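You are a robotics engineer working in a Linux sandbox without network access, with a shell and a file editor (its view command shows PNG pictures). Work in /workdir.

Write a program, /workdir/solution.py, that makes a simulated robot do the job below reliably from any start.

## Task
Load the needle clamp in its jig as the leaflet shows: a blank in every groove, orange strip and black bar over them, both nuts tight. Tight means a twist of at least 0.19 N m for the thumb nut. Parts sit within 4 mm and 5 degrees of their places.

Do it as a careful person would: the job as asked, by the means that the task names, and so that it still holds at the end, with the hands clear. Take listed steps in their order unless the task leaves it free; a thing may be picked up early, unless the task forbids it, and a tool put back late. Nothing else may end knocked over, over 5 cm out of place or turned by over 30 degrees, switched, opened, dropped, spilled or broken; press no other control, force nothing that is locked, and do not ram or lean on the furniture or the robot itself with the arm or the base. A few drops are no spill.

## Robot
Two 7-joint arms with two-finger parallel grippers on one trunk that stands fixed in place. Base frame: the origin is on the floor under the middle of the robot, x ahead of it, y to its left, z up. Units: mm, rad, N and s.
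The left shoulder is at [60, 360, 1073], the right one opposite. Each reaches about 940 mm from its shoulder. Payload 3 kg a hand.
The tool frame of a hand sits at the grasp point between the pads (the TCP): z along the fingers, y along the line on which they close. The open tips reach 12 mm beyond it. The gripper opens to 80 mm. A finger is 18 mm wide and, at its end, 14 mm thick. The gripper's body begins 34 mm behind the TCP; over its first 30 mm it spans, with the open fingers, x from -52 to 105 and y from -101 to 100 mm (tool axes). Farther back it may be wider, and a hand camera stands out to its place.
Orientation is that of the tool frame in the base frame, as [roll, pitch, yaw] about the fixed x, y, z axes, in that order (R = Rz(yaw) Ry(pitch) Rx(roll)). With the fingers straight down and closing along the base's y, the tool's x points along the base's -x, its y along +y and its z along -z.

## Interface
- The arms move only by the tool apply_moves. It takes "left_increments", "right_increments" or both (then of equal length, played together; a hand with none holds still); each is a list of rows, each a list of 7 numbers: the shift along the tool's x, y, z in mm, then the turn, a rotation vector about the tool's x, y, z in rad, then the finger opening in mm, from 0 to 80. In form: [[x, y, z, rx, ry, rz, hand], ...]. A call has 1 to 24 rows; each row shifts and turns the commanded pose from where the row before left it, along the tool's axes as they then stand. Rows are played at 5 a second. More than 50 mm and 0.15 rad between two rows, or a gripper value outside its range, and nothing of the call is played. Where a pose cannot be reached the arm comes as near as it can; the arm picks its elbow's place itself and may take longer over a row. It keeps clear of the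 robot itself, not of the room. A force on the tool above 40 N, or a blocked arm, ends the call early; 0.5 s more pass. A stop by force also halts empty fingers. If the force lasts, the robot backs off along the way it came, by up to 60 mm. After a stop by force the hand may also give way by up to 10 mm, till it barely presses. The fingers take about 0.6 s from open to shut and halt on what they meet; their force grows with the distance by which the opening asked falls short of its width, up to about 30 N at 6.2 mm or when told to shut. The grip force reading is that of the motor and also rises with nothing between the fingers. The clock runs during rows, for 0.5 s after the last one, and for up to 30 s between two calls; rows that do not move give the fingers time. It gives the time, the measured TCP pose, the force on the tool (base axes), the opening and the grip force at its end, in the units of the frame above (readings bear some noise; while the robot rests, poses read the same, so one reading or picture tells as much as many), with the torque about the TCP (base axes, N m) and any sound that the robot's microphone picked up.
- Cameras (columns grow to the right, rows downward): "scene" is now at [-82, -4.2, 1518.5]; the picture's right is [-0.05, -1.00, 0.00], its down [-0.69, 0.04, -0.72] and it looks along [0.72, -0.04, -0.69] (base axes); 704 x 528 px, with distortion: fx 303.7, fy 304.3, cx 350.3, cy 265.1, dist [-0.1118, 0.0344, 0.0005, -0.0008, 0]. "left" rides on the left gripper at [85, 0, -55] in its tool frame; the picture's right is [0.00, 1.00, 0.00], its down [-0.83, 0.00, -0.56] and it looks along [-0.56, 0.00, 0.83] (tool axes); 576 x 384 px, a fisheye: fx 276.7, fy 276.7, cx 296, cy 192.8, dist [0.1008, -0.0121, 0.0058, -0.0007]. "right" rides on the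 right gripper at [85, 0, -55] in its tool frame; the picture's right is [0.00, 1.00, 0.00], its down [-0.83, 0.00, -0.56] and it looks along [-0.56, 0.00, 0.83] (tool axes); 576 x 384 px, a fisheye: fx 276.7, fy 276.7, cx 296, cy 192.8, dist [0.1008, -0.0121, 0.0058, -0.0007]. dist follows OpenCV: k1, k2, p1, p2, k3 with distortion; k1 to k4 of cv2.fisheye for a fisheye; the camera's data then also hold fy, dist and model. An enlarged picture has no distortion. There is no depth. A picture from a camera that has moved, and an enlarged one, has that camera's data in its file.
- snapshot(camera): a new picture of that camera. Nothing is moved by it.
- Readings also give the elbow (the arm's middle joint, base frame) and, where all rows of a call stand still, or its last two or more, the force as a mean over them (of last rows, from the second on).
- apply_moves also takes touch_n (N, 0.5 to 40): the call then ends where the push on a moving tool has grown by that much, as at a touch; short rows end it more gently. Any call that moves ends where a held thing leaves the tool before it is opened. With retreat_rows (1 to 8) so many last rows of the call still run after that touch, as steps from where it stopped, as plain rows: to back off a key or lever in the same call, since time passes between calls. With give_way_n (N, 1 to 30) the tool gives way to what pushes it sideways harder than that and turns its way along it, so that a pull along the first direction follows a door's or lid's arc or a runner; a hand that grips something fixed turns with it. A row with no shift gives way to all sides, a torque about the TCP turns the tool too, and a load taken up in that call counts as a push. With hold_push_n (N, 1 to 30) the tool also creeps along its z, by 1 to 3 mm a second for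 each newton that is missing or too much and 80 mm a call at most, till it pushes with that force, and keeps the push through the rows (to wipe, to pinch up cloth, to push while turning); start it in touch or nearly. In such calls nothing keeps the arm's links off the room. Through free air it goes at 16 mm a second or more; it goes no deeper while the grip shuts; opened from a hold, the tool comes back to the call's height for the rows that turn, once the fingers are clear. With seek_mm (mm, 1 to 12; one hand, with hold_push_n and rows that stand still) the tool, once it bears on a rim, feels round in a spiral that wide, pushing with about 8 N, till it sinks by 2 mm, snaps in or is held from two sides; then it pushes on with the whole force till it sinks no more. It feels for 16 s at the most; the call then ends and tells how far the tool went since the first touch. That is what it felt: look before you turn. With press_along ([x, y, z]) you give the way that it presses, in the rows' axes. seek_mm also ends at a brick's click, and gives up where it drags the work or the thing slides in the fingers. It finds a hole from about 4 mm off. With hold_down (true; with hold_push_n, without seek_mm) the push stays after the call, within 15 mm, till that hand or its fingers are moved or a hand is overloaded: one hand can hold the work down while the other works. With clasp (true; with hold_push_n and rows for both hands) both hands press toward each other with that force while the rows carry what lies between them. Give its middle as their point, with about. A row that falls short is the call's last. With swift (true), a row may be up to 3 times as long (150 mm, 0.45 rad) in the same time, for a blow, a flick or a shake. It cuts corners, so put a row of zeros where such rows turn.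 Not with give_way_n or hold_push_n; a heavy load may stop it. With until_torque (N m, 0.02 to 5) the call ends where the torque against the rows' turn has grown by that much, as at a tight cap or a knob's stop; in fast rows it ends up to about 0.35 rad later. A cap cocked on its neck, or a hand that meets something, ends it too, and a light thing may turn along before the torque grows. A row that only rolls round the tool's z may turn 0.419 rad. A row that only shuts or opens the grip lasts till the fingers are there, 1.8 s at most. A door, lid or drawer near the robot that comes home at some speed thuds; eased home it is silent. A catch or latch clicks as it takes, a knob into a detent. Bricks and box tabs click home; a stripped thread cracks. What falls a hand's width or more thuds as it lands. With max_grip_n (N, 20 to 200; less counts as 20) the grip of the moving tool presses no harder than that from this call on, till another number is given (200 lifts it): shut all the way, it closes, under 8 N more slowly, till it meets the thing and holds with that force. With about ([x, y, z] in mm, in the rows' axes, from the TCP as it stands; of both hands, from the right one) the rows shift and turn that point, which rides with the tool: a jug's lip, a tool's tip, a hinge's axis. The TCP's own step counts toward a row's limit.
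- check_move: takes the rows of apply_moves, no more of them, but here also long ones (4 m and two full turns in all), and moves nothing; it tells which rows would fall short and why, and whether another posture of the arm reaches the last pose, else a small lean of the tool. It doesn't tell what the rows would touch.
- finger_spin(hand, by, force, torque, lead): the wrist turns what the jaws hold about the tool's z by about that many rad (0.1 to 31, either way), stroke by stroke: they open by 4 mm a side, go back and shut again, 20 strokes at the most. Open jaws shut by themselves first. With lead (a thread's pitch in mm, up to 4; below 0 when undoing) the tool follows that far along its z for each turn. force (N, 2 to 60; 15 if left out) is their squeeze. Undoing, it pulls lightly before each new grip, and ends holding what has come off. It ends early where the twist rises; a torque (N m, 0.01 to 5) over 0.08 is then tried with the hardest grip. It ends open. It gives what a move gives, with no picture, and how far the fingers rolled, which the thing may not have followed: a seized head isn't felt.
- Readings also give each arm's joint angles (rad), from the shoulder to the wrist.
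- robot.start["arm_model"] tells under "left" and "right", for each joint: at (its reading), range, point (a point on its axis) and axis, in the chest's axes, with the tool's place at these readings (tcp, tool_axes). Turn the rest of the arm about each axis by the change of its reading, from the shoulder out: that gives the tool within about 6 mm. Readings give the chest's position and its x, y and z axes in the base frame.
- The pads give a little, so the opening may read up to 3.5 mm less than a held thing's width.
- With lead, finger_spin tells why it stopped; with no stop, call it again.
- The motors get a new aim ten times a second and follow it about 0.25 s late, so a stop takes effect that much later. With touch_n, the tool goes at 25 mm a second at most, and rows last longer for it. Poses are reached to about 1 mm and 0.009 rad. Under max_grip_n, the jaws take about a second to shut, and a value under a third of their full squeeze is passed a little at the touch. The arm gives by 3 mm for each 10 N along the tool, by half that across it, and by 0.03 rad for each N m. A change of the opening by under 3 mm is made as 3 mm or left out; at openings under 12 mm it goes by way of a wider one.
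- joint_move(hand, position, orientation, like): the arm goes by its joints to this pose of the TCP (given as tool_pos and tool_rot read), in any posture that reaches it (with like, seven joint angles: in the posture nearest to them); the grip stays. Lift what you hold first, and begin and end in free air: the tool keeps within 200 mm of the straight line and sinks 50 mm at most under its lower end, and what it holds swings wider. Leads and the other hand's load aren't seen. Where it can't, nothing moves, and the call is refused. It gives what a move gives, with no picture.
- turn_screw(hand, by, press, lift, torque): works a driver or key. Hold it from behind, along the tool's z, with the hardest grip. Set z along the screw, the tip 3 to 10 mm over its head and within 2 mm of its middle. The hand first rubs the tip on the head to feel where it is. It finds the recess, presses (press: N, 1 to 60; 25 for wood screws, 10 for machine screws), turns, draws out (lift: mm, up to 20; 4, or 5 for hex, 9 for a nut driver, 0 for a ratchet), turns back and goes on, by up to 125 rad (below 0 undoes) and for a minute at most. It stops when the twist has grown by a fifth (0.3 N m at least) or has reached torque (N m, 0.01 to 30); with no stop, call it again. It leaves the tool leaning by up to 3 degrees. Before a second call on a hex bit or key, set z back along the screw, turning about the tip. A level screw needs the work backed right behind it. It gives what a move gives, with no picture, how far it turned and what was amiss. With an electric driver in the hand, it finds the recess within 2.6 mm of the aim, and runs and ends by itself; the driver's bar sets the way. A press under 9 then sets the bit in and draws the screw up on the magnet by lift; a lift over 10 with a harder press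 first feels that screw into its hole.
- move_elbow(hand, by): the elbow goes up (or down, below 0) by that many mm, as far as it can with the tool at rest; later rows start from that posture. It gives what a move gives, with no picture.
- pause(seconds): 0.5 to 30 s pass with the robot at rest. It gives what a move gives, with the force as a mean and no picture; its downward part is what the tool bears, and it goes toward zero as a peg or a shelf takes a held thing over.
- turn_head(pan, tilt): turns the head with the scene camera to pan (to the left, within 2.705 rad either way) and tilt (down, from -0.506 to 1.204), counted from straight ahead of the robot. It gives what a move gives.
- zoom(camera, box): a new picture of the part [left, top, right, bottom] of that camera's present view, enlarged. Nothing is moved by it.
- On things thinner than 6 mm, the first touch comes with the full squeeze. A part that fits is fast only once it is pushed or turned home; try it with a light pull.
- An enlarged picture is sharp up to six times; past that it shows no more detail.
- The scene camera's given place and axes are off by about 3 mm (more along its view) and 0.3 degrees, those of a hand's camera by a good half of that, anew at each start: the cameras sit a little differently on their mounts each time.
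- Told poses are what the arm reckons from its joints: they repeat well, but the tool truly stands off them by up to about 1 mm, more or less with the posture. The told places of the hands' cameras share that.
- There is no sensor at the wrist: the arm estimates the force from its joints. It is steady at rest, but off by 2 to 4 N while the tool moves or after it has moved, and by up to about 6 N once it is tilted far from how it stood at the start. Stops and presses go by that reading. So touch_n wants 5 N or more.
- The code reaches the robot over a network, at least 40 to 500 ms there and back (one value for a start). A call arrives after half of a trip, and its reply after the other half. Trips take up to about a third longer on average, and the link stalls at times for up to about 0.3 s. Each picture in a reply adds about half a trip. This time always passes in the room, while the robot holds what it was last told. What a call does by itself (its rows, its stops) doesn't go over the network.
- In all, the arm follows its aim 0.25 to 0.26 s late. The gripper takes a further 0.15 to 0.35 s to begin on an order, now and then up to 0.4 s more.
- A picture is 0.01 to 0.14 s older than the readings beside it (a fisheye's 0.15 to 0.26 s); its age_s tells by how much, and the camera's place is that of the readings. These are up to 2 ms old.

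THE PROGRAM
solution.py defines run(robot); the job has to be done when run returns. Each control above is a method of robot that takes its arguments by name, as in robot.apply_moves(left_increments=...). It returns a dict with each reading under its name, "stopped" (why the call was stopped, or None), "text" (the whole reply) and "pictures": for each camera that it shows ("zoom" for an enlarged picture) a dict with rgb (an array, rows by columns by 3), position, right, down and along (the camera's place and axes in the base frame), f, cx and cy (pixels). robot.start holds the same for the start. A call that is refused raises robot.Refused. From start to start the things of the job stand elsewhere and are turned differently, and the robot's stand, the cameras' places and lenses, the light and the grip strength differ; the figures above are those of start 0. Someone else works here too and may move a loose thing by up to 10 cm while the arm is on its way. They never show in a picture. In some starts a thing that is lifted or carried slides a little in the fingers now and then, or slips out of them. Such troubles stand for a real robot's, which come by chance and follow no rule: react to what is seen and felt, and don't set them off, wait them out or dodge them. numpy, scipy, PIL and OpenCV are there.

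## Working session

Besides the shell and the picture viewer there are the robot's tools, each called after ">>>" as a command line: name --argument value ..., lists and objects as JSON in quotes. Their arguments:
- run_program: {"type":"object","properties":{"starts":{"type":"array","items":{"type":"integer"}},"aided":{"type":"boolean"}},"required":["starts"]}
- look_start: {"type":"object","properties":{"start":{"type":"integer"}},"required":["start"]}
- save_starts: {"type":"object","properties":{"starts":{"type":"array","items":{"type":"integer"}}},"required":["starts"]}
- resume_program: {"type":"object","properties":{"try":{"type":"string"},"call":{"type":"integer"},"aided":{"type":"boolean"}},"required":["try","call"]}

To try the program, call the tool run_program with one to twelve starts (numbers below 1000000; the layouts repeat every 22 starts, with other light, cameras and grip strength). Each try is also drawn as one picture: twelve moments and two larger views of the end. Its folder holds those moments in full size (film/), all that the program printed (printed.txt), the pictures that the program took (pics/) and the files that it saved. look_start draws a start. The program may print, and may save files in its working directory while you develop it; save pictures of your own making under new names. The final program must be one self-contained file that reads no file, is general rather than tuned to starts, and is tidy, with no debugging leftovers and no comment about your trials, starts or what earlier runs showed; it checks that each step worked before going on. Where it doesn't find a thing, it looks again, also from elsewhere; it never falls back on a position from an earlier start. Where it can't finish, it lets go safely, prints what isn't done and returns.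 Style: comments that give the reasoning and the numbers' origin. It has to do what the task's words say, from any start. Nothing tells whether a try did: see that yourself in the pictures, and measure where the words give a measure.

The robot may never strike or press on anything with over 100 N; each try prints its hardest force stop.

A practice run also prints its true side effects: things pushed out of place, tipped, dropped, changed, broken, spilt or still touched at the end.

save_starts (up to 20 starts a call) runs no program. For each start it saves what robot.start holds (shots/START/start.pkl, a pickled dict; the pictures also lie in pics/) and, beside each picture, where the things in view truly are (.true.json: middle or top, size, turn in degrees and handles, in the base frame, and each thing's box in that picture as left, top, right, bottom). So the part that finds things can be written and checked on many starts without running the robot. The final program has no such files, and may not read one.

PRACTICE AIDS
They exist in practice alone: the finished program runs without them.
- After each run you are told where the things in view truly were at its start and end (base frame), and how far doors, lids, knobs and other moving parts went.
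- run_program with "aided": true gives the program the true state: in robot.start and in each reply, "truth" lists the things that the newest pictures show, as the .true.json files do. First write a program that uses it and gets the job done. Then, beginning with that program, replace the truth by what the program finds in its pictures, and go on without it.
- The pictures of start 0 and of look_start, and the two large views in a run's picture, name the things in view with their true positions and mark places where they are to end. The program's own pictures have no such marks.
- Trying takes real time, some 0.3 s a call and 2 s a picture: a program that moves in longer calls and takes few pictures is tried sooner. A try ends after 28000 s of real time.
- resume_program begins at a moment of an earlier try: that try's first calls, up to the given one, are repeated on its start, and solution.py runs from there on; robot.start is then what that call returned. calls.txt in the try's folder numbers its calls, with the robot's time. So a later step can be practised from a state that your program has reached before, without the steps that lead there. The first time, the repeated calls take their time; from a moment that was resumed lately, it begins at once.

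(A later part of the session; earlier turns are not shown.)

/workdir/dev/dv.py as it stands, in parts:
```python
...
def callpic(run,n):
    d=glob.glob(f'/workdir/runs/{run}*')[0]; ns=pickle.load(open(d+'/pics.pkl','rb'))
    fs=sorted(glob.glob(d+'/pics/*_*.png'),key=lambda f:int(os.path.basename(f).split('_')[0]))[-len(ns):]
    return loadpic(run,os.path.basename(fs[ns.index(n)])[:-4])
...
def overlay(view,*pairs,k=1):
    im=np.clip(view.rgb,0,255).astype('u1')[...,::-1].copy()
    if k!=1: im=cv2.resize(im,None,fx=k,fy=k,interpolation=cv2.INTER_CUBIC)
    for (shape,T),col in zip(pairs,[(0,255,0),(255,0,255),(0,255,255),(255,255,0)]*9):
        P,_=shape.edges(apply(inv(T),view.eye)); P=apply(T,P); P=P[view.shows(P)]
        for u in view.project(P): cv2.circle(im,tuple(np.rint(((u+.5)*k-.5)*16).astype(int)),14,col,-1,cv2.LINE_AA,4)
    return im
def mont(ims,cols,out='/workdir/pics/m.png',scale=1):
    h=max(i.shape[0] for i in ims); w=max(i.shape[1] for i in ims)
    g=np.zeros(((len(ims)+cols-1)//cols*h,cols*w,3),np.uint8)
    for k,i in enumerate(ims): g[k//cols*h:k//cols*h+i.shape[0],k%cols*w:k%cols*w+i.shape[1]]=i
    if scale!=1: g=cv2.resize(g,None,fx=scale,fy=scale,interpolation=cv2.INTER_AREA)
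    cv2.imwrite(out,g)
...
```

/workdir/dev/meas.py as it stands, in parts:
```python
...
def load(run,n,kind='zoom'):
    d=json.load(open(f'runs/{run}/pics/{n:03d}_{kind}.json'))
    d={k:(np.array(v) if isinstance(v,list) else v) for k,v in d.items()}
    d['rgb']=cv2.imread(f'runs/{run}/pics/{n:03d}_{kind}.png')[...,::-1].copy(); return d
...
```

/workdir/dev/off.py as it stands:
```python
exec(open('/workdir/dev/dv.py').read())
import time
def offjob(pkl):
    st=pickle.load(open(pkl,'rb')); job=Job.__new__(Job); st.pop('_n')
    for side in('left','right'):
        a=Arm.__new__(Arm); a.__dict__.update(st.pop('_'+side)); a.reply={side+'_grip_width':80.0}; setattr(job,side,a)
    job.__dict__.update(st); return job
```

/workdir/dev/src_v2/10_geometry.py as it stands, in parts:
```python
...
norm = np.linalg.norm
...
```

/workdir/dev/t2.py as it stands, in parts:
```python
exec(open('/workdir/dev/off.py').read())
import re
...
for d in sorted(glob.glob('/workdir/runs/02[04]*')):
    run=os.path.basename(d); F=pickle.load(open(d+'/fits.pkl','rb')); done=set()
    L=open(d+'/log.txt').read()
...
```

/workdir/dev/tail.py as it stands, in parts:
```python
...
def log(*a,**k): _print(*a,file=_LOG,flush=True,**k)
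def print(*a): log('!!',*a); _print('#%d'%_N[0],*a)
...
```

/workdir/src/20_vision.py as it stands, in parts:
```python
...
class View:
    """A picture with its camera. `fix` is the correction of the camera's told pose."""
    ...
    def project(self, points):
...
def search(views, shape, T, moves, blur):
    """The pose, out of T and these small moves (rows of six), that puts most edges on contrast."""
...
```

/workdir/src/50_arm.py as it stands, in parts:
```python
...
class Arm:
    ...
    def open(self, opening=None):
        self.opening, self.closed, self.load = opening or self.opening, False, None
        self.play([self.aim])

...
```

```bash
cd /workdir && for s in 48 49 54 55; do echo == $s; awk '/dropped strip/{f=1} f' runs/025_start$s/log.txt | grep -a "find_in\|TRUTH\|!!\|fit STRIP\|fit BAR" | sed 's/ blank \[[^;]*;//g' | cut -c1-260 | head -14; done; cat > /tmp/a.py <<'EOF'
exec(open('/workdir/dev/off.py').read())
import re
ims=[]
for s in (48,49,54,55):
    run=f'025_start{s}'; L=open(f'runs/{run}/log.txt').read(); L=L[L.index('dropped strip'):]
    n=int(re.search(r"find_in \('strip', (\d+)",L).group(1))
    ims.append(overlay(View(callpic(run,n)),k=1.5))
mont(ims,2)
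EOF
python /tmp/a.py
```

```text
== 48
!! dropped strip near [ 763. -227.  816.]
!! Mishap: the strip slipped out of the right hand.
   fit STRIP [198] [ 784.02 -174.18  765.85] [-0.57 -0.11  3.72] q0.10 moved [-5.48  0.45  0.  ] 39:0.05 490:0.15 46:0.00
   fit STRIP [198] [ 783.99 -174.19  765.92] [-0.58 -0.13  3.75] q0.10 moved [-1.01  0.49  0.  ] 39:0.05 490:0.15 46:0.00
   fit STRIP [198] [ 784.81 -194.32  772.02] [11.73 -3.33  5.98] q0.10 moved [-0.32 -0.   -0.38] 1:0.00 432:0.13 47:0.00
   fit STRIP [198] [ 793.41 -142.55  728.72] [-3.44 -0.33  1.94] q0.00 moved [0. 0. 0.] 101:0.00
   fit STRIP [199] [ 755.06 -295.    760.23] [ 5.04 -2.01 -0.15] q0.93 moved [ 0.4  -0.54 -1.13] 41:0.80 496:0.99 66:0.85
   fit STRIP [199] [ 755.06 -295.01  760.24] [ 5.04 -2.01 -0.15] q0.90 moved [ 0.23 -0.47 -1.18] 41:0.78 496:0.99 66:0.85
   find_in ('strip', 197, True, '[ 755.06 -295.    760.23] [ 5.04 -2.01 -0.15]')
   TRUTH mp jaw [816.0, -50.0, 771.0] y-90.0 t0;            strip [755.0, -295.0, 762.0] y-90.0 t5; mp bar [797.0, -352.0, 765.0] y-86.0 t0; mb nut [929.0, -276.0, 746.0] y-104.0 t0; mb nut [879.0, -311.0, 746.0] y-79.0 t0; p rest [767.0, -354.0, 750.0] y-86.0
   fit STRIP [212] [ 754.38 -294.67  760.23] [ 4.66  1.3  -0.07] q0.74 moved [-0.65  0.42 -0.24] 45:0.64 495:1.00 48:0.83
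!! Mishap: the fingers met something on their way to the strip.
   fit STRIP [226] [ 754.24 -294.96  760.48] [ 4.71  2.71 -0.03] q0.74 moved [-0.14  0.74  0.4 ] 45:0.64 495:1.00 48:0.85
!! Mishap: the fingers met something on their way to the strip.
== 49
!! dropped strip near [ 765. -209.  816.]
!! Mishap: the strip slipped out of the right hand.
   fit STRIP [197] [ 785.86 -135.03  772.01] [  2.63 -44.49  -2.64] q0.01 moved [-0.95  0.02  0.03] 22:0.00 473:0.02 42:0.00
   fit STRIP [197] [ 786.05 -138.45  763.62] [-1.85 -0.65 -6.37] q0.04 moved [-0.61 -0.08  0.47] 39:0.10 457:0.03 39:0.00
   fit STRIP [197] [782.85 -95.32 783.1 ] [-6.09 -0.6   8.4 ] q0.00 moved [ 0. -0.  0.] 46:0.02 496:0.00 43:0.00
   fit STRIP [197] [ 777.22 -173.14  759.73] [-13.41  -0.41  -0.83] q0.06 moved [-0.19  0.24 -0.37] 47:0.06 326:0.06
   fit STRIP [198] [ 744.16 -292.    758.71] [-0.13  0.23 11.01] q0.10 moved [-0.17 -0.51  0.  ] 24:0.00 485:0.93 66:0.11
   fit STRIP [198] [ 744.13 -292.4   759.2 ] [-0.42  2.85 11.01] q0.10 moved [ 0.12 -3.    1.86] 23:0.00 482:0.93 67:0.12
   fit STRIP [198] [ 746.9  -306.62  759.31] [-0.7   2.98 11.03] q0.76 moved [-0.51  0.13  0.6 ] 452:1.00 67:0.66
   fit STRIP [198] [ 746.89 -306.61  759.35] [-0.72  3.14 11.03] q0.74 moved [-0.18 -0.32 -1.84] 452:1.00 67:0.67
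   fit STRIP [199] [ 746.84 -306.49  759.07] [-0.39  2.88 11.01] q0.85 moved [-0.06 -6.2   0.19] 439:1.00 67:0.75
   fit STRIP [199] [ 746.97 -306.54  758.7 ] [-0.08  0.28 11.  ] q0.87 moved [ 0.17  0.25 -0.  ] 440:1.00 66:0.77
   find_in ('strip', 196, True, '[ 746.97 -306.54  758.7 ] [ 0.  0. 11.]')
   TRUTH mp jaw [816.0, -50.0, 771.0] y-90.0 t0;            strip [747.0, -306.0, 763.0] y-79.0 t0; mp bar [794.0, -341.0, 765.0] y-77.0 t0; mb nut [904.0, -280.0, 746.0] y-64.0 t0; mb nut [925.0, -372.0, 746.0] y-78.0 t0; p rest [765.0, -347.0, 750.0] y-77.0 
== 54
!! dropped strip near [ 767. -241.  816.]
!! Mishap: the strip slipped out of the right hand.
   fit STRIP [201] [ 798.78 -181.24  764.84] [-0.59 -0.23  0.68] q0.07 moved [4.7 2.1 0. ] 39:0.05 485:0.07 39:0.00
   fit STRIP [201] [ 799.16 -181.49  779.69] [  1.39 -52.41   0.26] q0.07 moved [ 2.41 -0.   -0.06] 41:0.00 501:0.08 41:0.00
   fit STRIP [201] [ 789.59 -215.49  788.52] [ 5.27 -4.8   2.24] q0.10 moved [ 0.81  0.67 -0.11] 42:0.02 496:0.19 46:0.00
   fit STRIP [201] [ 804.58 -153.06  805.09] [  5.75 -40.78   0.35] q0.17 moved [ 0.84 -0.03  1.89] 46:0.24 494:0.22 45:0.07
   fit STRIP [202] [ 755.9  -292.8   761.41] [ 3.39 -2.96 -2.03] q0.10 moved [-0.69  1.53  5.26] 21:0.00 493:0.84 66:0.09
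   fit STRIP [202] [ 755.85 -293.25  761.61] [ 3.4  -2.86 -2.02] q0.10 moved [-0.04  0.1   0.93] 22:0.00 492:0.85 66:0.08
   fit STRIP [202] [ 754.71 -328.75  759.04] [ 4.15 -3.09 -1.96] q0.98 moved [-0.6   0.06  2.58] 424:1.00 67:0.88
   fit STRIP [202] [ 754.72 -328.82  759.06] [ 4.04 -3.39 -1.99] q0.98 moved [-0.29  1.73  3.24] 424:1.00 67:0.88
   find_in ('strip', 200, True, '[ 754.71 -328.75  759.04] [ 4.15 -3.09 -1.96]')
   TRUTH mp jaw [816.0, -50.0, 771.0] y-90.0 t0;            strip [755.0, -329.0, 761.0] y-92.0 t5; mp bar [802.0, -381.0, 765.0] y-90.0 t0; mb nut [870.0, -276.0, 746.0] y-95.0 t0; mb nut [881.0, -348.0, 746.0] y-75.0 t0; p rest [772.0, -381.0, 750.0] y-90.0 
   fit STRIP [215] [ 755.75 -327.83  759.37] [ 4.36 -4.99 -2.06] q0.74 moved [-0.   -0.06 -0.27] 45:0.64 495:1.00 48:0.98
!! Mishap: the fingers met something on their way to the strip.
== 55
!! dropped strip near [ 763. -228.  817.]
!! Mishap: the strip slipped out of the right hand.
   fit STRIP [195] [ 801.27 -171.97  765.  ] [ 0.36 -0.19  1.87] q0.03 moved [-2.96 -0.03 -0.  ] 45:0.00 480:0.04 41:0.00
   fit STRIP [195] [ 793.02 -175.53  773.33] [  9.72 -53.76   4.29] q0.02 moved [-0.3   0.11  0.07] 37:0.05 501:0.01 40:0.00
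   fit STRIP [195] [ 772.39 -134.71  787.62] [-3.28  0.    9.62] q0.00 moved [-0.  0.  0.] 46:0.00 495:0.00 44:0.00
   fit STRIP [195] [ 772.26 -143.16  825.44] [  9.05 -53.59  -1.17] q0.04 moved [ 0.    0.27 -0.36] 37:0.35 497:0.01 36:0.08
   fit STRIP [196] [ 743.78 -345.59  747.98] [ 4.22  2.98 11.85] q0.70 moved [-1.12 -4.52 -6.97] 330:0.99 67:0.57
   fit STRIP [196] [ 744.22 -339.04  755.29] [ 8.28 -1.99 10.73] q0.63 moved [-0.18  0.22 -3.23] 416:0.81 66:0.53
   fit STRIP [196] [ 743.77 -345.74  747.85] [ 4.16  3.27 11.86] q0.67 moved [-1.05 -1.31 -6.03] 326:0.99 67:0.57
   fit STRIP [196] [ 743.75 -345.6   747.8 ] [ 4.26  3.05 11.85] q0.68 moved [-0.79 -1.68 -1.34] 323:0.99 67:0.60
   fit STRIP [197] [ 726.51 -210.56  770.04] [  0.38 -45.84  13.71] q0.10 moved [ 2.02 -0.07 -0.34] 36:0.00 494:0.15 35:0.00
   fit STRIP [197] [ 720.23 -210.01  772.69] [  0.83 -19.13  12.46] q0.10 moved [ 1.7  -0.18  4.85] 41:0.02 495:0.30 35:0.00
   fit STRIP [197] [ 724.13 -247.    758.42] [ 2.97  3.22 12.  ] q0.10 moved [-0.88 -0.44 -2.6 ] 43:0.02 460:0.56 44:0.00
   fit STRIP [197] [ 713.07 -187.15  764.57] [ -1.01 -12.96  13.01] q0.12 moved [-0.83 -0.97  0.66] 45:0.02 439:0.27 7:0.00
```

View /workdir/pics/m.png

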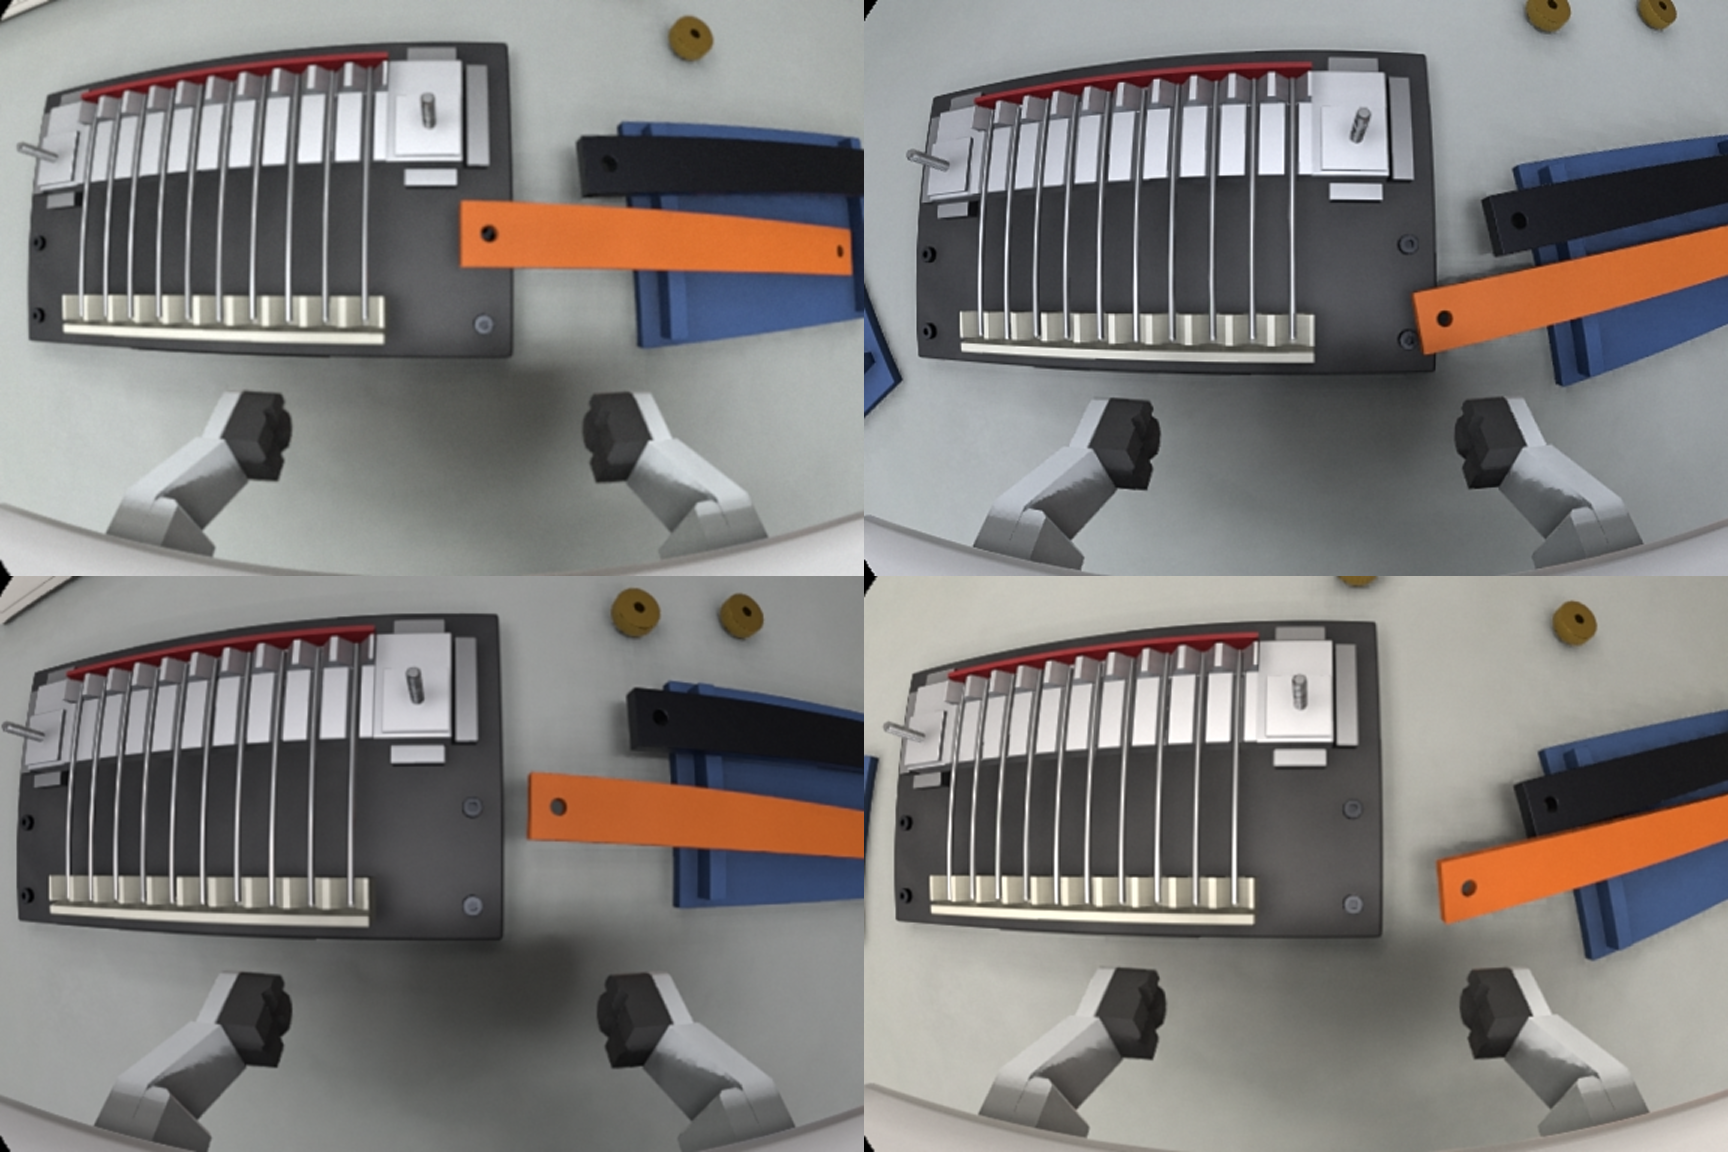

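```bash
cd /workdir && for s in 44 45 46 48 49 50 54 55; do echo == $s; grep -a "find_in" runs/025_start$s/log.txt | head -7 | cut -c12-90| tr '\n' ' '; echo; done; for s in 48 54 49; do awk '/dropped strip/{f=1} f' runs/025_start$s/log.txt | grep -a "^#21[0-6]" | cut -c1-150; done
```

```text
== 44
('pallet', 13, True, '[710.36 226.64 740.64] [ 0.   0.  -0.4]') ('jaw', 15, True, '[ 638.32 -315.    740.64] [ 0.    0.   12.41]') ('strip', 15, True, '[ 747.87 -380.86  759.67] [ 0.    0.   -4.61]') ('bar', 15, True, '[ 808.23 -384.69  758.89] [-1.3  -0.09 -6.44]') ('nut 0', 15, True, '[ 875.77 -287.49  740.64] [ 0.  0. -0.]') ('nut 1', 15, True, '[ 897.33 -337.89  740.64] [ 0.  0. -0.]') ('rest', 15, True, '[ 771.71 -382.66  740.64] [ 0.    0.   -4.64]') 
== 45
('pallet', 13, True, '[710.36 267.1  740.08] [ 0.    0.   26.04]') ('jaw', 15, True, '[ 626.18 -385.35  740.08] [ 0.    0.   -3.68]') ('strip', 15, True, '[ 719.67 -318.98  763.14] [0.   0.   5.97]') ('bar', 15, True, '[ 780.58 -313.09  761.92] [0.   0.   4.98]') ('nut 0', 15, True, '[ 857.34 -272.46  740.08] [ 0.  0. -0.]') ('nut 1', 15, True, '[ 914.38 -266.95  740.08] [ 0.  0. -0.]') ('rest', 15, True, '[ 747.44 -315.66  740.08] [0.   0.   5.03]') 
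== 46
('pallet', 13, True, '[800.84 235.69 741.05] [0.   0.   1.89]') ('jaw', 16, True, '[ 613.7  -397.3   741.05] [ 0.    0.   10.32]') ('strip', 16, True, '[ 734.96 -318.34  761.44] [ 0.    0.   -3.81]') ('bar', 16, True, '[ 794.15 -322.7   761.39] [ 0.    0.   -2.55]') ('nut 0', 16, True, '[ 907.24 -162.78  741.05] [ 0.  0. -0.]') ('nut 1', 16, True, '[ 903.21 -348.7   741.05] [ 0.  0. -0.]') ('rest', 16, True, '[ 760.44 -319.98  741.05] [ 0.    0.   -4.04]') 
== 48
('pallet', 13, True, '[742.73 279.33 739.42] [ 0.    0.   -8.14]') ('jaw', 15, True, '[ 634.14 -377.36  739.42] [  0.     0.   -12.17]') ('strip', 15, True, '[ 738.39 -357.11  760.74] [0.   0.   4.08]') ('bar', 15, True, '[ 799.95 -352.05  758.97] [-1.47 -0.35  2.36]') ('nut 0', 15, True, '[ 882.76 -311.98  739.41] [ 0.  0. -0.]') ('nut 1', 15, True, '[ 932.77 -277.4   739.41] [ 0.  0. -0.]') ('rest', 15, True, '[ 764.5  -355.35  739.41] [0.   0.   4.05]') 
== 49
('pallet', 13, True, '[684.45 247.07 740.14] [ 0.    0.   31.92]') ('jaw', 15, True, '[ 644.05 -287.44  740.14] [ 0.   0.  -0.5]') ('strip', 15, True, '[ 734.58 -354.17  762.13] [ 0.    0.   13.28]') ('bar', 15, True, '[ 795.55 -340.71  759.43] [ 0.   0.  12.2]') ('nut 0', 15, True, '[ 927.28 -372.12  740.14] [ 0.  0. -0.]') ('nut 1', 15, True, '[ 905.38 -279.49  740.14] [ 0.  0. -0.]') ('rest', 15, True, '[ 760.97 -348.38  740.14] [ 0.   0.  12.5]') 
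== 50
('pallet', 13, True, '[779.12 272.14 739.76] [  0.     0.   -16.44]') ('jaw', 15, True, '[ 655.8  -394.86  739.77] [0.   0.   3.45]') ('strip', 15, True, '[ 756.29 -338.32  761.12] [ 0.  0. -1.]') ('bar', 15, True, '[ 816.34 -340.3   760.85] [0.   0.   0.62]') ('nut 0', 15, True, '[ 939.79 -272.47  739.76] [ 0.  0. -0.]') ('nut 1', 15, True, '[ 913.86 -334.58  739.76] [ 0.  0. -0.]') ('rest', 15, True, '[ 782.04 -338.89  739.76] [ 0.   0.  -1.1]') 
== 54
('pallet', 13, True, '[784.83 291.28 739.18] [  0.     0.   -22.39]') ('jaw', 17, True, '[ 636.78 -396.52  739.18] [  0.     0.   -16.11]') ('strip', 17, True, '[ 743.1  -382.11  760.58] [0.   0.   0.24]') ('bar', 17, True, '[ 804.89 -381.04  759.08] [-1.41 -0.28 -1.4 ]') ('nut 0', 17, True, '[ 874.2  -276.55  739.18] [ 0.  0. -0.]') ('nut 1', 17, True, '[ 884.78 -349.3   739.18] [ 0.  0. -0.]') ('rest', 17, True, '[ 769.26 -381.99  739.18] [0.   0.   0.34]') 
== 55
('pallet', 13, True, '[752.88 244.67 740.17] [ 0.    0.   -7.67]') ('jaw', 17, True, '[ 615.34 -376.36  740.17] [0.   0.   4.99]') ('strip', 17, True, '[ 732.3  -400.1   759.63] [ 0.    0.   14.74]') ('bar', 17, True, '[ 793.19 -384.78  756.85] [ 0.    0.   13.96]') ('nut 0', 17, True, '[ 875.55 -322.03  740.17] [ 0.  0. -0.]') ('nut 1', 17, True, '[ 901.56 -191.9   740.17] [ 0.  0. -0.]') ('rest', 17, True, '[ 756.46 -393.6   740.17] [ 0.    0.   15.16]') 
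#210 t457 apply_ r rows24  -> [ 645.3 -301.4  904.4] w39.7 g0 F[-1.6 -2.2 -0.8]  q [ 0.1  0.4 -0.1  2.1  0.9  0.8  0.9]
#211 t459 apply_ r rows4  -> [ 754.7 -294.6  867.9] w39.7 g0 F[-2.2 -1.2 -1.6]  q [ 0.1  0.7 -0.1  1.6  0.8  0.9  1. ]
#213 t461 apply_ r rows3  -> [ 755.1 -265.5  803. ] w39.7 g0 F[-0.6 -2.7 -1. ]  q [ 0.1  0.8 -0.   1.6  0.8  0.9  1. ]
#214 t465 apply_ r rows17 {'touch_n': 7.0} -> [ 754.9 -266.2  784.1] w39.7 g0 F[-0.1 -1.4  0.1] stopped in row 16 (right hand): the force on the tool 
#215 t471 apply_ r rows24  -> [ 499.3 -298.3  910.4] w39.7 g0 F[-0.5 -1.7 -0.3]  q [ 0.1 -0.1  0.1  2.7  0.2  0.2  0.2]
#216 t473 apply_ r rows7  -> [ 498.9 -329.8 1038.1] w39.7 g0 F[-1.7 -1.   0.5]  q [ 0.1 -0.4  0.   2.7 -0.   0.6  0.1]
#211 t412 apply_ l rows24  -> [ 508.   310.5 1031.2] w80.0 g0 F[ 0.3 -3.7 -1.5]  q [ 0.1 -0.4 -0.   2.7 -0.1  0.6  0. ]
#212 t413 apply_ l rows2  -> [ 499.9  329.4 1038. ] w80.0 g0 F[-0.8 -2.9  1. ]  q [ 0.1 -0.4 -0.   2.7 -0.   0.6  0.1]
#213 t419 apply_ r rows24  -> [ 669.3 -329.6  897.6] w39.1 g0 F[-1.4 -0.1 -1.7]  q [ 0.   0.4 -0.1  2.   0.8  0.9  1. ]
#214 t420 apply_ r rows3  -> [ 753.6 -329.9  869.3] w39.1 g0 F[-1.2 -0.1 -1.2]  q [-0.   0.7 -0.1  1.6  0.8  0.9  1. ]
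#216 t422 apply_ r rows3  -> [ 754.4 -329.4  798.7] w39.1 g0 F[-0.1  0.6 -2.9]  q [-0.   0.8 -0.   1.6  0.8  0.8  0.9]
#210 t444 apply_ r rows24  -> [ 746.  -305.6  868.6] w39.0 g0 F[ 0.9 -0.8  1.6]  q [ 0.   0.7 -0.1  1.7  0.7  0.9  0.8]
#211 t445 apply_ r rows1  -> [ 746.9 -306.1  867.8] w39.0 g0 F[ 0.3 -2.1  0.5]  q [ 0.   0.7 -0.1  1.7  0.7  0.9  0.8]
#213 t447 apply_ r rows3  -> [ 743.5 -291.2  803.8] w39.0 g0 F[-0.7  0.1 -0.3]  q [ 0.1  0.8 -0.1  1.7  0.7  0.7  0.9]
#214 t452 apply_ r rows18 {'touch_n': 7.0} -> [ 744.5 -291.3  780.8] w39.0 g0 F[-0.9 -0.7  2.6]  q [ 0.1  0.8 -0.1  1.7  0.7  0.7  0.8]
#215 t453 apply_ r rows1  -> [ 744.4 -291.5  780.5] w0.0 g30 F[ 0.4 -1.5  2. ]  q [ 0.1  0.8 -0.1  1.7  0.7  0.7  0.8]
#216 t454 apply_ r rows1  -> [ 743.7 -291.5  779. ] w34.1 g0 F[ 1.9 -1.2  1.3] stopped in row 1 (right hand): the force on the tool passed its limit a
```

```bash
cd /workdir && for d in runs/0*; do case $d in *025_*) continue;; esac; grep -aH "slipped\|shifted\|not where\|thud\|left the tool\|leaves" $d/printed.txt 2>/dev/null | cut -c1-170; done; echo; ls runs | tr '\n' ' '; for s in 45 46 44 50; do awk '/dropped nut/{f=1} f' runs/025_start$s/log.txt | grep -a "TRUTH" | head -1 | tr ';' '\n' | grep nut | tr '\n' ';'; echo; done
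```

```text
runs/017_start22/printed.txt:#28 right stopped in row 4 (right hand): the held thing left the tool; the commanded pose is now the measured one
runs/017_start8/printed.txt:#28 right stopped in row 5 (right hand): the held thing left the tool; the commanded pose is now the measured one
runs/017_start9/printed.txt:#183 right stopped in row 6 (right hand): the held thing left the tool; the commanded pose is now the measured one
runs/020_start2/printed.txt:#119 Mishap: the pallet is not where it was.
runs/020_start2/printed.txt:#129 Mishap: the pallet is not where it was.
runs/020_start2/printed.txt:#136 Mishap: the pallet is not where it was.
runs/020_start22/printed.txt:#181 Mishap: the strip is not where it was.
runs/020_start22/printed.txt:#197 Mishap: the strip is not where it was.
runs/020_start25/printed.txt:#106 Mishap: the pallet is not where it was.
runs/020_start25/printed.txt:#186 Mishap: the strip is not where it was.
runs/020_start25/printed.txt:#202 Mishap: the strip is not where it was.
runs/020_start25/printed.txt:#218 Mishap: the strip is not where it was.
runs/020_start3/printed.txt:#179 Mishap: the strip is not where it was.
runs/020_start3/printed.txt:#195 Mishap: the strip is not where it was.
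runs/020_start3/printed.txt:#211 Mishap: the strip is not where it was.
runs/020_start8/printed.txt:#181 Mishap: the strip is not where it was.
runs/020_start8/printed.txt:#197 Mishap: the strip is not where it was.
runs/020_start8/printed.txt:#213 Mishap: the strip is not where it was.
runs/020_start8/printed.txt:#229 Mishap: the strip is not where it was.
runs/020_start9/printed.txt:#43 Mishap: the pallet is not where it was.
runs/020_start9/printed.txt:#128 Mishap: the pallet is not where it was.
runs/020_start9/printed.txt:#203 right stopped in row 12 (right hand): the held thing left the tool; the commanded pose is now the measured one
runs/020_start9/printed.txt:#203 Mishap: the strip slipped out of the right hand.
runs/020_start9/printed.txt:#211 Mishap: the strip is not where it was.
runs/020_start9/printed.txt:#218 Mishap: the strip is not where it was.
runs/020_start9/printed.txt:#225 Mishap: the strip is not where it was.
runs/020_start9/printed.txt:#232 Mishap: the strip is not where it was.
runs/020_start9/printed.txt:#239 Mishap: the strip is not where it was.
runs/020_start9/printed.txt:#239 Stopped: the strip is not where it was.
runs/024_start3/printed.txt:#264 Mishap: the strip is not where it was.

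002_start0 003_start6 004_start6 005_start6 006_start6 007_start0 008_start0 009_start0 010_start0 011_start0 012_start0 013_start0 014_start0 015_start0 016_start1 016_start2 016_start3 016_start4 016_start5 016_start6 017_start10 017_start11 017_start22 017_start23 017_start24 017_start25 017_start26 017_start7 017_start8 017_start9 018_start1 019_start1 020_start2 020_start22 020_start25 020_start3 020_start8 020_start9 021_start26 022_start0 023_start0 024_start25 024_start26 024_start3 024_start8 024_start9 025_start44 025_start45 025_start46 025_start48 025_start49 025_start50 025_start54 025_start55  mb nut [651.0, -87.0, 753.0] y-99.0 t90; mb nut [638.0, -114.0, 746.0] y-80.0 t0;
 mb nut [671.0, -62.0, 753.0] y-93.0 t90; mb nut [637.0, -114.0, 746.0] y-92.0 t0;
 mb nut [673.0, -75.0, 746.0] y-103.0 t0; mb nut [638.0, -114.0, 746.0] y-83.0 t0;
 mb nut [674.0, -75.0, 746.0] y-107.0 t0; mb nut [637.0, -115.0, 746.0] y-93.0 t0;
```

```bash
cd /workdir && for r in 017_start22 017_start8 017_start9 020_start9; do echo == $r; grep -a -B7 -m1 "left the tool" runs/$r/log.txt | grep -a "^#" | cut -c1-150; done; grep -a -c "left the tool" runs/016*/printed.txt runs/016*/log.txt; for r in 020_start22 020_start8 024_start8 024_start9 020_start9; do echo == $r; grep -a "see_held" runs/$r/log.txt | cut -c1-80; done
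```

```text
== 017_start22
#22 t40 apply_ r rows15  -> [ 639.1 -315.7  830. ] w63.0 g0 F[-1.5  0.7  1. ]  q [-0.   0.5 -0.   2.   0.6  0.8  0.9]
#24 t42 apply_ r rows3  -> [ 638.2 -315.4  779.6] w63.0 g0 F[-1.6  1.   0.4]  q [-0.   0.6  0.   2.   0.7  0.8  0.8]
#25 t45 apply_ r rows9 {'touch_n': 7.0} -> [ 637.9 -314.9  755.9] w63.0 g0 F[0.1 1.8 2. ]  q [-0.   0.7  0.   1.9  0.7  0.7  0.8]
#26 t46 apply_ r rows1  -> [ 637.7 -314.9  755.8] w51.9 g39 F[-1.6  1.6  2.5]  q [-0.   0.7  0.   1.9  0.7  0.7  0.8]
#27 t48 apply_ r rows5  -> [ 637.6 -314.9  767.3] w51.9 g39 F[-0.1  1.4 -4.6]  q [-0.   0.7  0.   2.   0.7  0.8  0.8]
#28 t49 apply_ r rows14  -> [ 640.3 -310.3  818.2] w0.0 g30 F[-2.3 -1.  -0.9] stopped in row 4 (right hand): the held thing left the tool; the command
== 017_start8
#22 t40 apply_ r rows15  -> [ 635.8 -287.8  830.9] w63.0 g0 F[ 2.5 -2.4  0.8]  q [-0.   0.5  0.1  2.   0.6  0.8  0.9]
#24 t42 apply_ r rows3  -> [ 635.  -287.9  780.1] w63.0 g0 F[ 2.5 -0.3  0.1]  q [-0.   0.6  0.1  2.   0.6  0.7  0.8]
#25 t45 apply_ r rows9 {'touch_n': 7.0} -> [ 635.3 -287.9  756. ] w63.0 g0 F[ 0.4 -0.4  1.1]  q [-0.   0.7  0.1  1.9  0.6  0.7  0.8]
#26 t46 apply_ r rows1  -> [ 635.1 -288.   755.9] w52.0 g26 F[ 1.3 -0.5  1.2]  q [-0.   0.7  0.1  1.9  0.6  0.7  0.8]
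#27 t48 apply_ r rows5  -> [ 635.  -288.1  767.6] w52.0 g26 F[-0.5  0.1 -5.6]  q [-0.   0.7  0.1  2.   0.6  0.7  0.8]
#28 t50 apply_ r rows13  -> [ 676.4 -233.8  818.5] w0.0 g11 F[0.9 0.1 1.1] stopped in row 5 (right hand): the held thing left the tool; the commanded 
== 017_start9
#177 t304 apply_ r rows8  -> [ 803.9 -357.   847.8] w39.1 g0 F[ 1.6 -1.3  0.3]  q [ 0.   0.9 -0.1  1.3  0.5  1.   1.2]
#179 t306 apply_ r rows3  -> [ 803.6 -357.2  797.5] w39.1 g0 F[-1.2 -1.2 -1.5]  q [ 0.   1.  -0.1  1.2  0.6  1.   1.2]
#180 t309 apply_ r rows9 {'touch_n': 7.0} -> [ 803.6 -357.1  772.8] w39.1 g0 F[ 0.8 -1.6 -0.6]  q [ 0.   1.  -0.1  1.2  0.6  1.   1.2]
#181 t310 apply_ r rows1  -> [ 803.7 -357.1  773. ] w27.5 g33 F[ 0.8 -1.6 -0.3]  q [ 0.   1.  -0.1  1.2  0.6  1.   1.2]
#182 t312 apply_ r rows5  -> [ 802.9 -358.   785.9] w27.5 g33 F[-0.4 -0.6 -4. ]  q [ 0.   1.  -0.1  1.2  0.6  1.   1.2]
#183 t314 apply_ r rows12  -> [ 805.1 -210.2  815.4] w0.0 g25 F[ 0.6 -1.7 -2.4] stopped in row 6 (right hand): the held thing left the tool; the comma
== 020_start9
#196 t398 apply_ r rows24  -> [ 622.5 -338.2  894.7] w38.9 g0 F[ 1.  -0.4 -0.7]  q [ 0.2  0.3 -0.3  2.1  0.8  0.9  1. ]
#197 t400 apply_ r rows4  -> [ 744.5 -341.8  846.2] w38.9 g0 F[ 0.8 -1.  -0.7]  q [ 0.1  0.7 -0.2  1.6  0.8  1.   1. ]
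#199 t402 apply_ r rows3  -> [ 743.5 -343.   799. ] w38.9 g0 F[0.2 0.2 0.5]  q [ 0.1  0.8 -0.2  1.6  0.8  0.9  1. ]
#200 t406 apply_ r rows17 {'touch_n': 7.0} -> [ 743.6 -343.4  775.3] w38.9 g0 F[ 0.9  0.  -0.2]  q [ 0.1  0.9 -0.2  1.6  0.8  0.9  1. ]
#201 t407 apply_ r rows1  -> [ 743.6 -343.4  775.3] w26.8 g33 F[ 1.  -0.2 -0.5]  q [ 0.1  0.9 -0.2  1.6  0.8  0.9  1. ]
#202 t409 apply_ r rows5  -> [ 743.5 -343.5  787. ] w26.8 g33 F[ 1.  -0.8 -2.3]  q [ 0.1  0.9 -0.2  1.6  0.8  0.9  1. ]
#203 t412 apply_ r rows12  -> [808.2 -35.4 815.3] w0.0 g26 F[ 1.3 -0.2 -2.6] stopped in row 12 (right hand): the held thing left the tool; the command
runs/016_start1/printed.txt:0
runs/016_start2/printed.txt:0
runs/016_start3/printed.txt:0
runs/016_start4/printed.txt:0
runs/016_start5/printed.txt:0
runs/016_start6/printed.txt:0
== 020_start22
   see_held [-8.24  0.14 13.92] [112.4  111.59  26.49]
   see_held [-8.25  0.16 13.93] [112.41 111.56  26.43]
   see_held [-21.36  -0.05   6.37] [112.32 111.99  26.87]
   see_held [-21.35  -0.05   6.44] [112.3  111.97  26.81]
   see_held [-21.    -0.13   7.37] [112.31 112.37  26.87]
   see_held [-21.14  -0.11   7.57] [112.43 112.48  26.77]
== 020_start8
   see_held [-11.17   0.04  17.56] [111.78 111.54  27.  ]
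   see_held [-11.18   0.05  17.57] [111.8  111.52  27.  ]
== 024_start8
   see_held [-8.95  0.04 18.26] [112.01 111.86  26.65]
   see_held [-8.95  0.05 18.27] [112.02 111.84  26.6 ]
   see_held [-20.44  -0.17   6.53] [112.49 112.23  26.48]
   see_held [-20.22  -0.16   6.64] [112.38 112.09  26.54]
   see_held [-20.62   0.1    9.53] [112.62 112.36  26.24]
   see_held [-20.76   0.12   9.61] [112.73 112.37  25.84]
   see_held [-20.8    0.17   9.7 ] [112.75 112.26  25.52]
   see_held [-20.69   0.18   9.52] [112.6  112.02  25.38]
== 024_start9
   see_held [-9.27  0.11 18.05] [112.04 111.72  26.17]
   see_held [-9.27  0.12 18.06] [112.12 111.7   26.11]
   see_held [-9.27  0.11 18.06] [112.12 111.72  26.13]
   see_held [-20.93  -0.26   6.65] [111.72 112.39  27.07]
   see_held [-21.    -0.26   6.88] [111.79 112.47  27.01]
   see_held [-21.6    0.02   9.07] [112.65 112.92  26.09]
   see_held [-21.57   0.02   9.26] [112.64 112.91  26.08]
== 020_start9
   see_held [-9.69 -0.22 16.85] [111.7  111.81  27.47]
   see_held [-9.91  0.04 17.45] [112.19 111.79  26.53]grep: runs/016*/log.txt: No such file or directory
```

```bash
cd /workdir && for s in 45 46; do awk '/dropped nut/{f=1} f' runs/025_start$s/log.txt | grep -a "find_in\|fit NUT" | head -4 | cut -c1-150; done; cat > /tmp/a.py <<'EOF'
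exec(open('/workdir/dev/off.py').read())
import re
ims=[]
for s in (45,46):
    run=f'025_start{s}'; L=open(f'runs/{run}/log.txt').read(); L=L[L.index('dropped nut'):]
    n=int(re.search(r"find_in \('nut 0', (\d+)",L).group(1))
    for k in (0,2,3): ims.append(overlay(View(callpic(run,n+k))))
mont(ims,3)
EOF
python /tmp/a.py
```

```text
   fit NUT [306] [ 817.14 -160.66  781.1 ] [ 0.11 -0.27  0.11] q0.22 moved [-0.11 -0.07 -0.  ] 186:0.22
   fit NUT [306] [ 817.   -161.45  781.1 ] [ 0.05 -0.25  0.11] q0.26 moved [-0.14 -0.29  0.  ] 186:0.26
   fit NUT [307] [648.57 -84.61 740.23] [-0.    0.02 -0.  ] q0.41 moved [-0.43  0.14  0.  ] 162:0.40
   fit NUT [307] [648.55 -84.57 740.23] [-0.01  0.02 -0.  ] q0.40 moved [-0.02  0.04 -0.  ] 162:0.40
   fit NUT [305] [ 817.19 -162.22  781.07] [ 0.31 -0.18  0.  ] q0.24 moved [-0.08 -0.22  0.  ] 180:0.24
   fit NUT [305] [ 816.85 -162.1   781.08] [ 0.32 -0.22  0.  ] q0.26 moved [ 0.16 -0.38  0.  ] 182:0.26
   find_in ('nut 0', 304, False, '')
   fit NUT [309] [ 896.88 -105.73  740.72] [ 0.  0. -0.] q0.07 moved [-6.24 -0.09 -0.  ] 190:0.07Traceback (most recent call last):
  File "/tmp/a.py", line 7, in <module>
    for k in (0,2,3): ims.append(overlay(View(callpic(run,n+k))))
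                                              ~~~~~~~^^^^^^^^^
  File "<string>", line 9, in callpic
ValueError: 306 is not in list
```

View /workdir/pics/m.png

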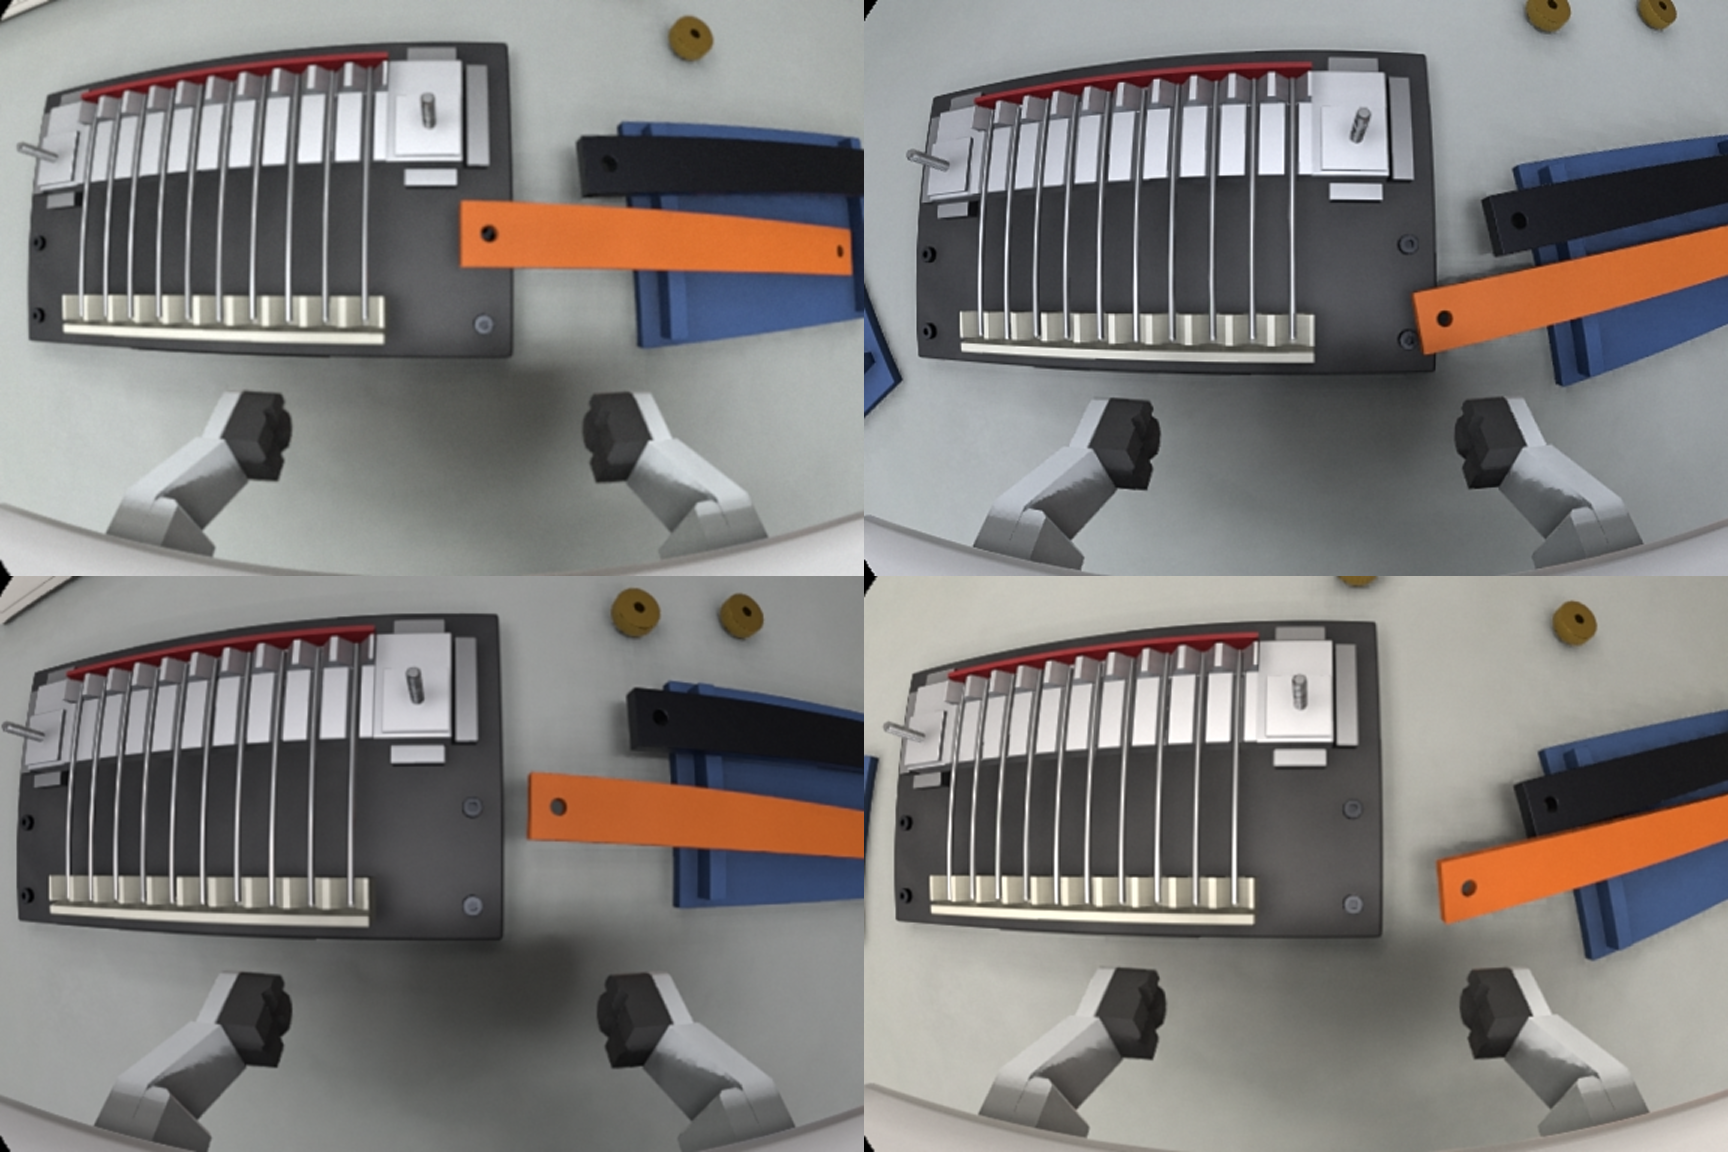

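```bash
cd /workdir && cat > /tmp/a.py <<'EOF'
exec(open('/workdir/dev/off.py').read())
import re
ims=[]
for s in (45,46):
    run=f'025_start{s}'; d=f'runs/{run}'; F=pickle.load(open(d+'/fits.pkl','rb'))
    L=open(d+'/log.txt').read(); L=L[L.index('dropped nut'):]
    n0=int(re.search(r"find_in \('nut 0', (\d+)",L).group(1))
    p={45:(651,-87,753),46:(671,-62,753)}[s]; seen=[]
    for vs,nm,T,q in F:
        n,fix=vs[0]
        if nm=='NUT' and n>n0 and n not in seen and norm(T[:2,3]-p[:2])<15:
            seen.append(n); v=View(callpic(run,n),fix); c=v.project(np.array([p]))[0].astype(int); r=int(22*v.focal[0]/norm(v.eye-p))
            print(s,n,r,v.eye,c)
            if len(seen)<=5: ims.append(cv2.resize(cv2.getRectSubPix(overlay(v),(2*r,2*r),tuple(map(float,c))),(300,300),interpolation=cv2.INTER_CUBIC))
mont(ims,5)
EOF
python /tmp/a.py
```

```text
45 307 111 [ 759.01 -159.02  947.49] [331 242]
45 308 112 [ 759.01 -159.12  947.49] [330 247]
45 309 111 [ 759.01 -159.12  947.49] [325 237]
45 315 56 [ 403.28 -330.48 1070.81] [253 310]
45 316 56 [ 403.38 -330.48 1070.81] [253 310]
45 317 56 [ 403.38 -330.48 1070.81] [253 310]
45 322 85 [ 404.58 -130.47 1070.01] [290 297]
45 323 85 [ 404.58 -130.47 1070.11] [283 303]
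45 324 85 [ 404.58 -130.47 1070.11] [278 303]
45 327 31 [ 403.55  330.97 1070.44] [341 323]
45 328 31 [ 403.55  330.97 1070.44] [341 323]
45 329 31 [ 403.55  330.97 1070.44] [346 324]
45 334 60 [ 403.25  130.77 1070.94] [323 318]
45 335 60 [ 403.25  130.77 1070.94] [322 312]
45 336 60 [ 403.25  130.77 1070.94] [323 317]
45 342 48 [ 578.11 -349.03  948.49] [196 306]
45 343 48 [ 578.11 -349.03  948.49] [196 306]
45 344 48 [ 578.11 -349.03  948.49] [195 302]
45 348 20 [ 787.41 -348.83  947.79] [259 105]
45 349 20 [ 787.41 -348.93  947.79] [259 105]
45 350 20 [ 787.41 -348.93  947.69] [260 103]
45 357 125 [579.89   0.52 947.96] [265 329]
45 358 125 [579.89   0.52 947.96] [270 329]
45 359 127 [579.89   0.52 948.06] [278 306]
45 363 99 [789.19   1.43 948.86] [281 399]
45 364 99 [789.19   1.33 948.76] [286 400]
45 365 99 [789.19   1.33 948.76] [281 399]
46 310 53 [ 407.34 -328.03 1066.82] [271 298]
46 311 53 [ 407.34 -328.03 1066.82] [271 303]
46 312 53 [ 407.34 -328.03 1066.82] [265 303]
46 316 83 [ 407.73 -127.72 1066.82] [292 292]
46 317 83 [ 407.73 -127.62 1066.81] [292 292]
46 318 83 [ 407.83 -127.62 1066.81] [292 292]
46 321 35 [ 407.04  331.53 1067.14] [342 315]
46 322 35 [ 407.04  331.53 1067.14] [337 314]
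46 323 35 [ 407.04  331.53 1067.14] [336 309]
46 328 65 [ 407.44  130.83 1069.24] [316 311]
46 329 65 [ 407.44  130.83 1069.24] [316 311]
46 330 65 [ 407.44  130.83 1069.24] [316 305]
46 336 42 [ 577.68 -350.99  943.06] [ 88 299]
46 337 42 [ 577.68 -350.99  943.06] [ 88 299]
46 338 42 [ 577.68 -350.99  943.06] [ 86 292]
46 342 40 [ 787.19 -352.19  943.36] [124 291]
46 343 40 [ 787.19 -352.19  943.36] [124 291]
46 344 40 [ 787.19 -352.19  943.36] [124 291]
46 351 126 [578.42   0.95 945.35] [265 328]
46 352 125 [578.42   0.95 945.35] [260 328]
46 353 126 [578.42   0.95 945.35] [270 327]
46 360 115 [789.49  -2.89 942.66] [263 315]
46 361 115 [789.59  -2.89 942.76] [264 316]
46 362 115 [789.59  -2.89 942.66] [264 316]
```

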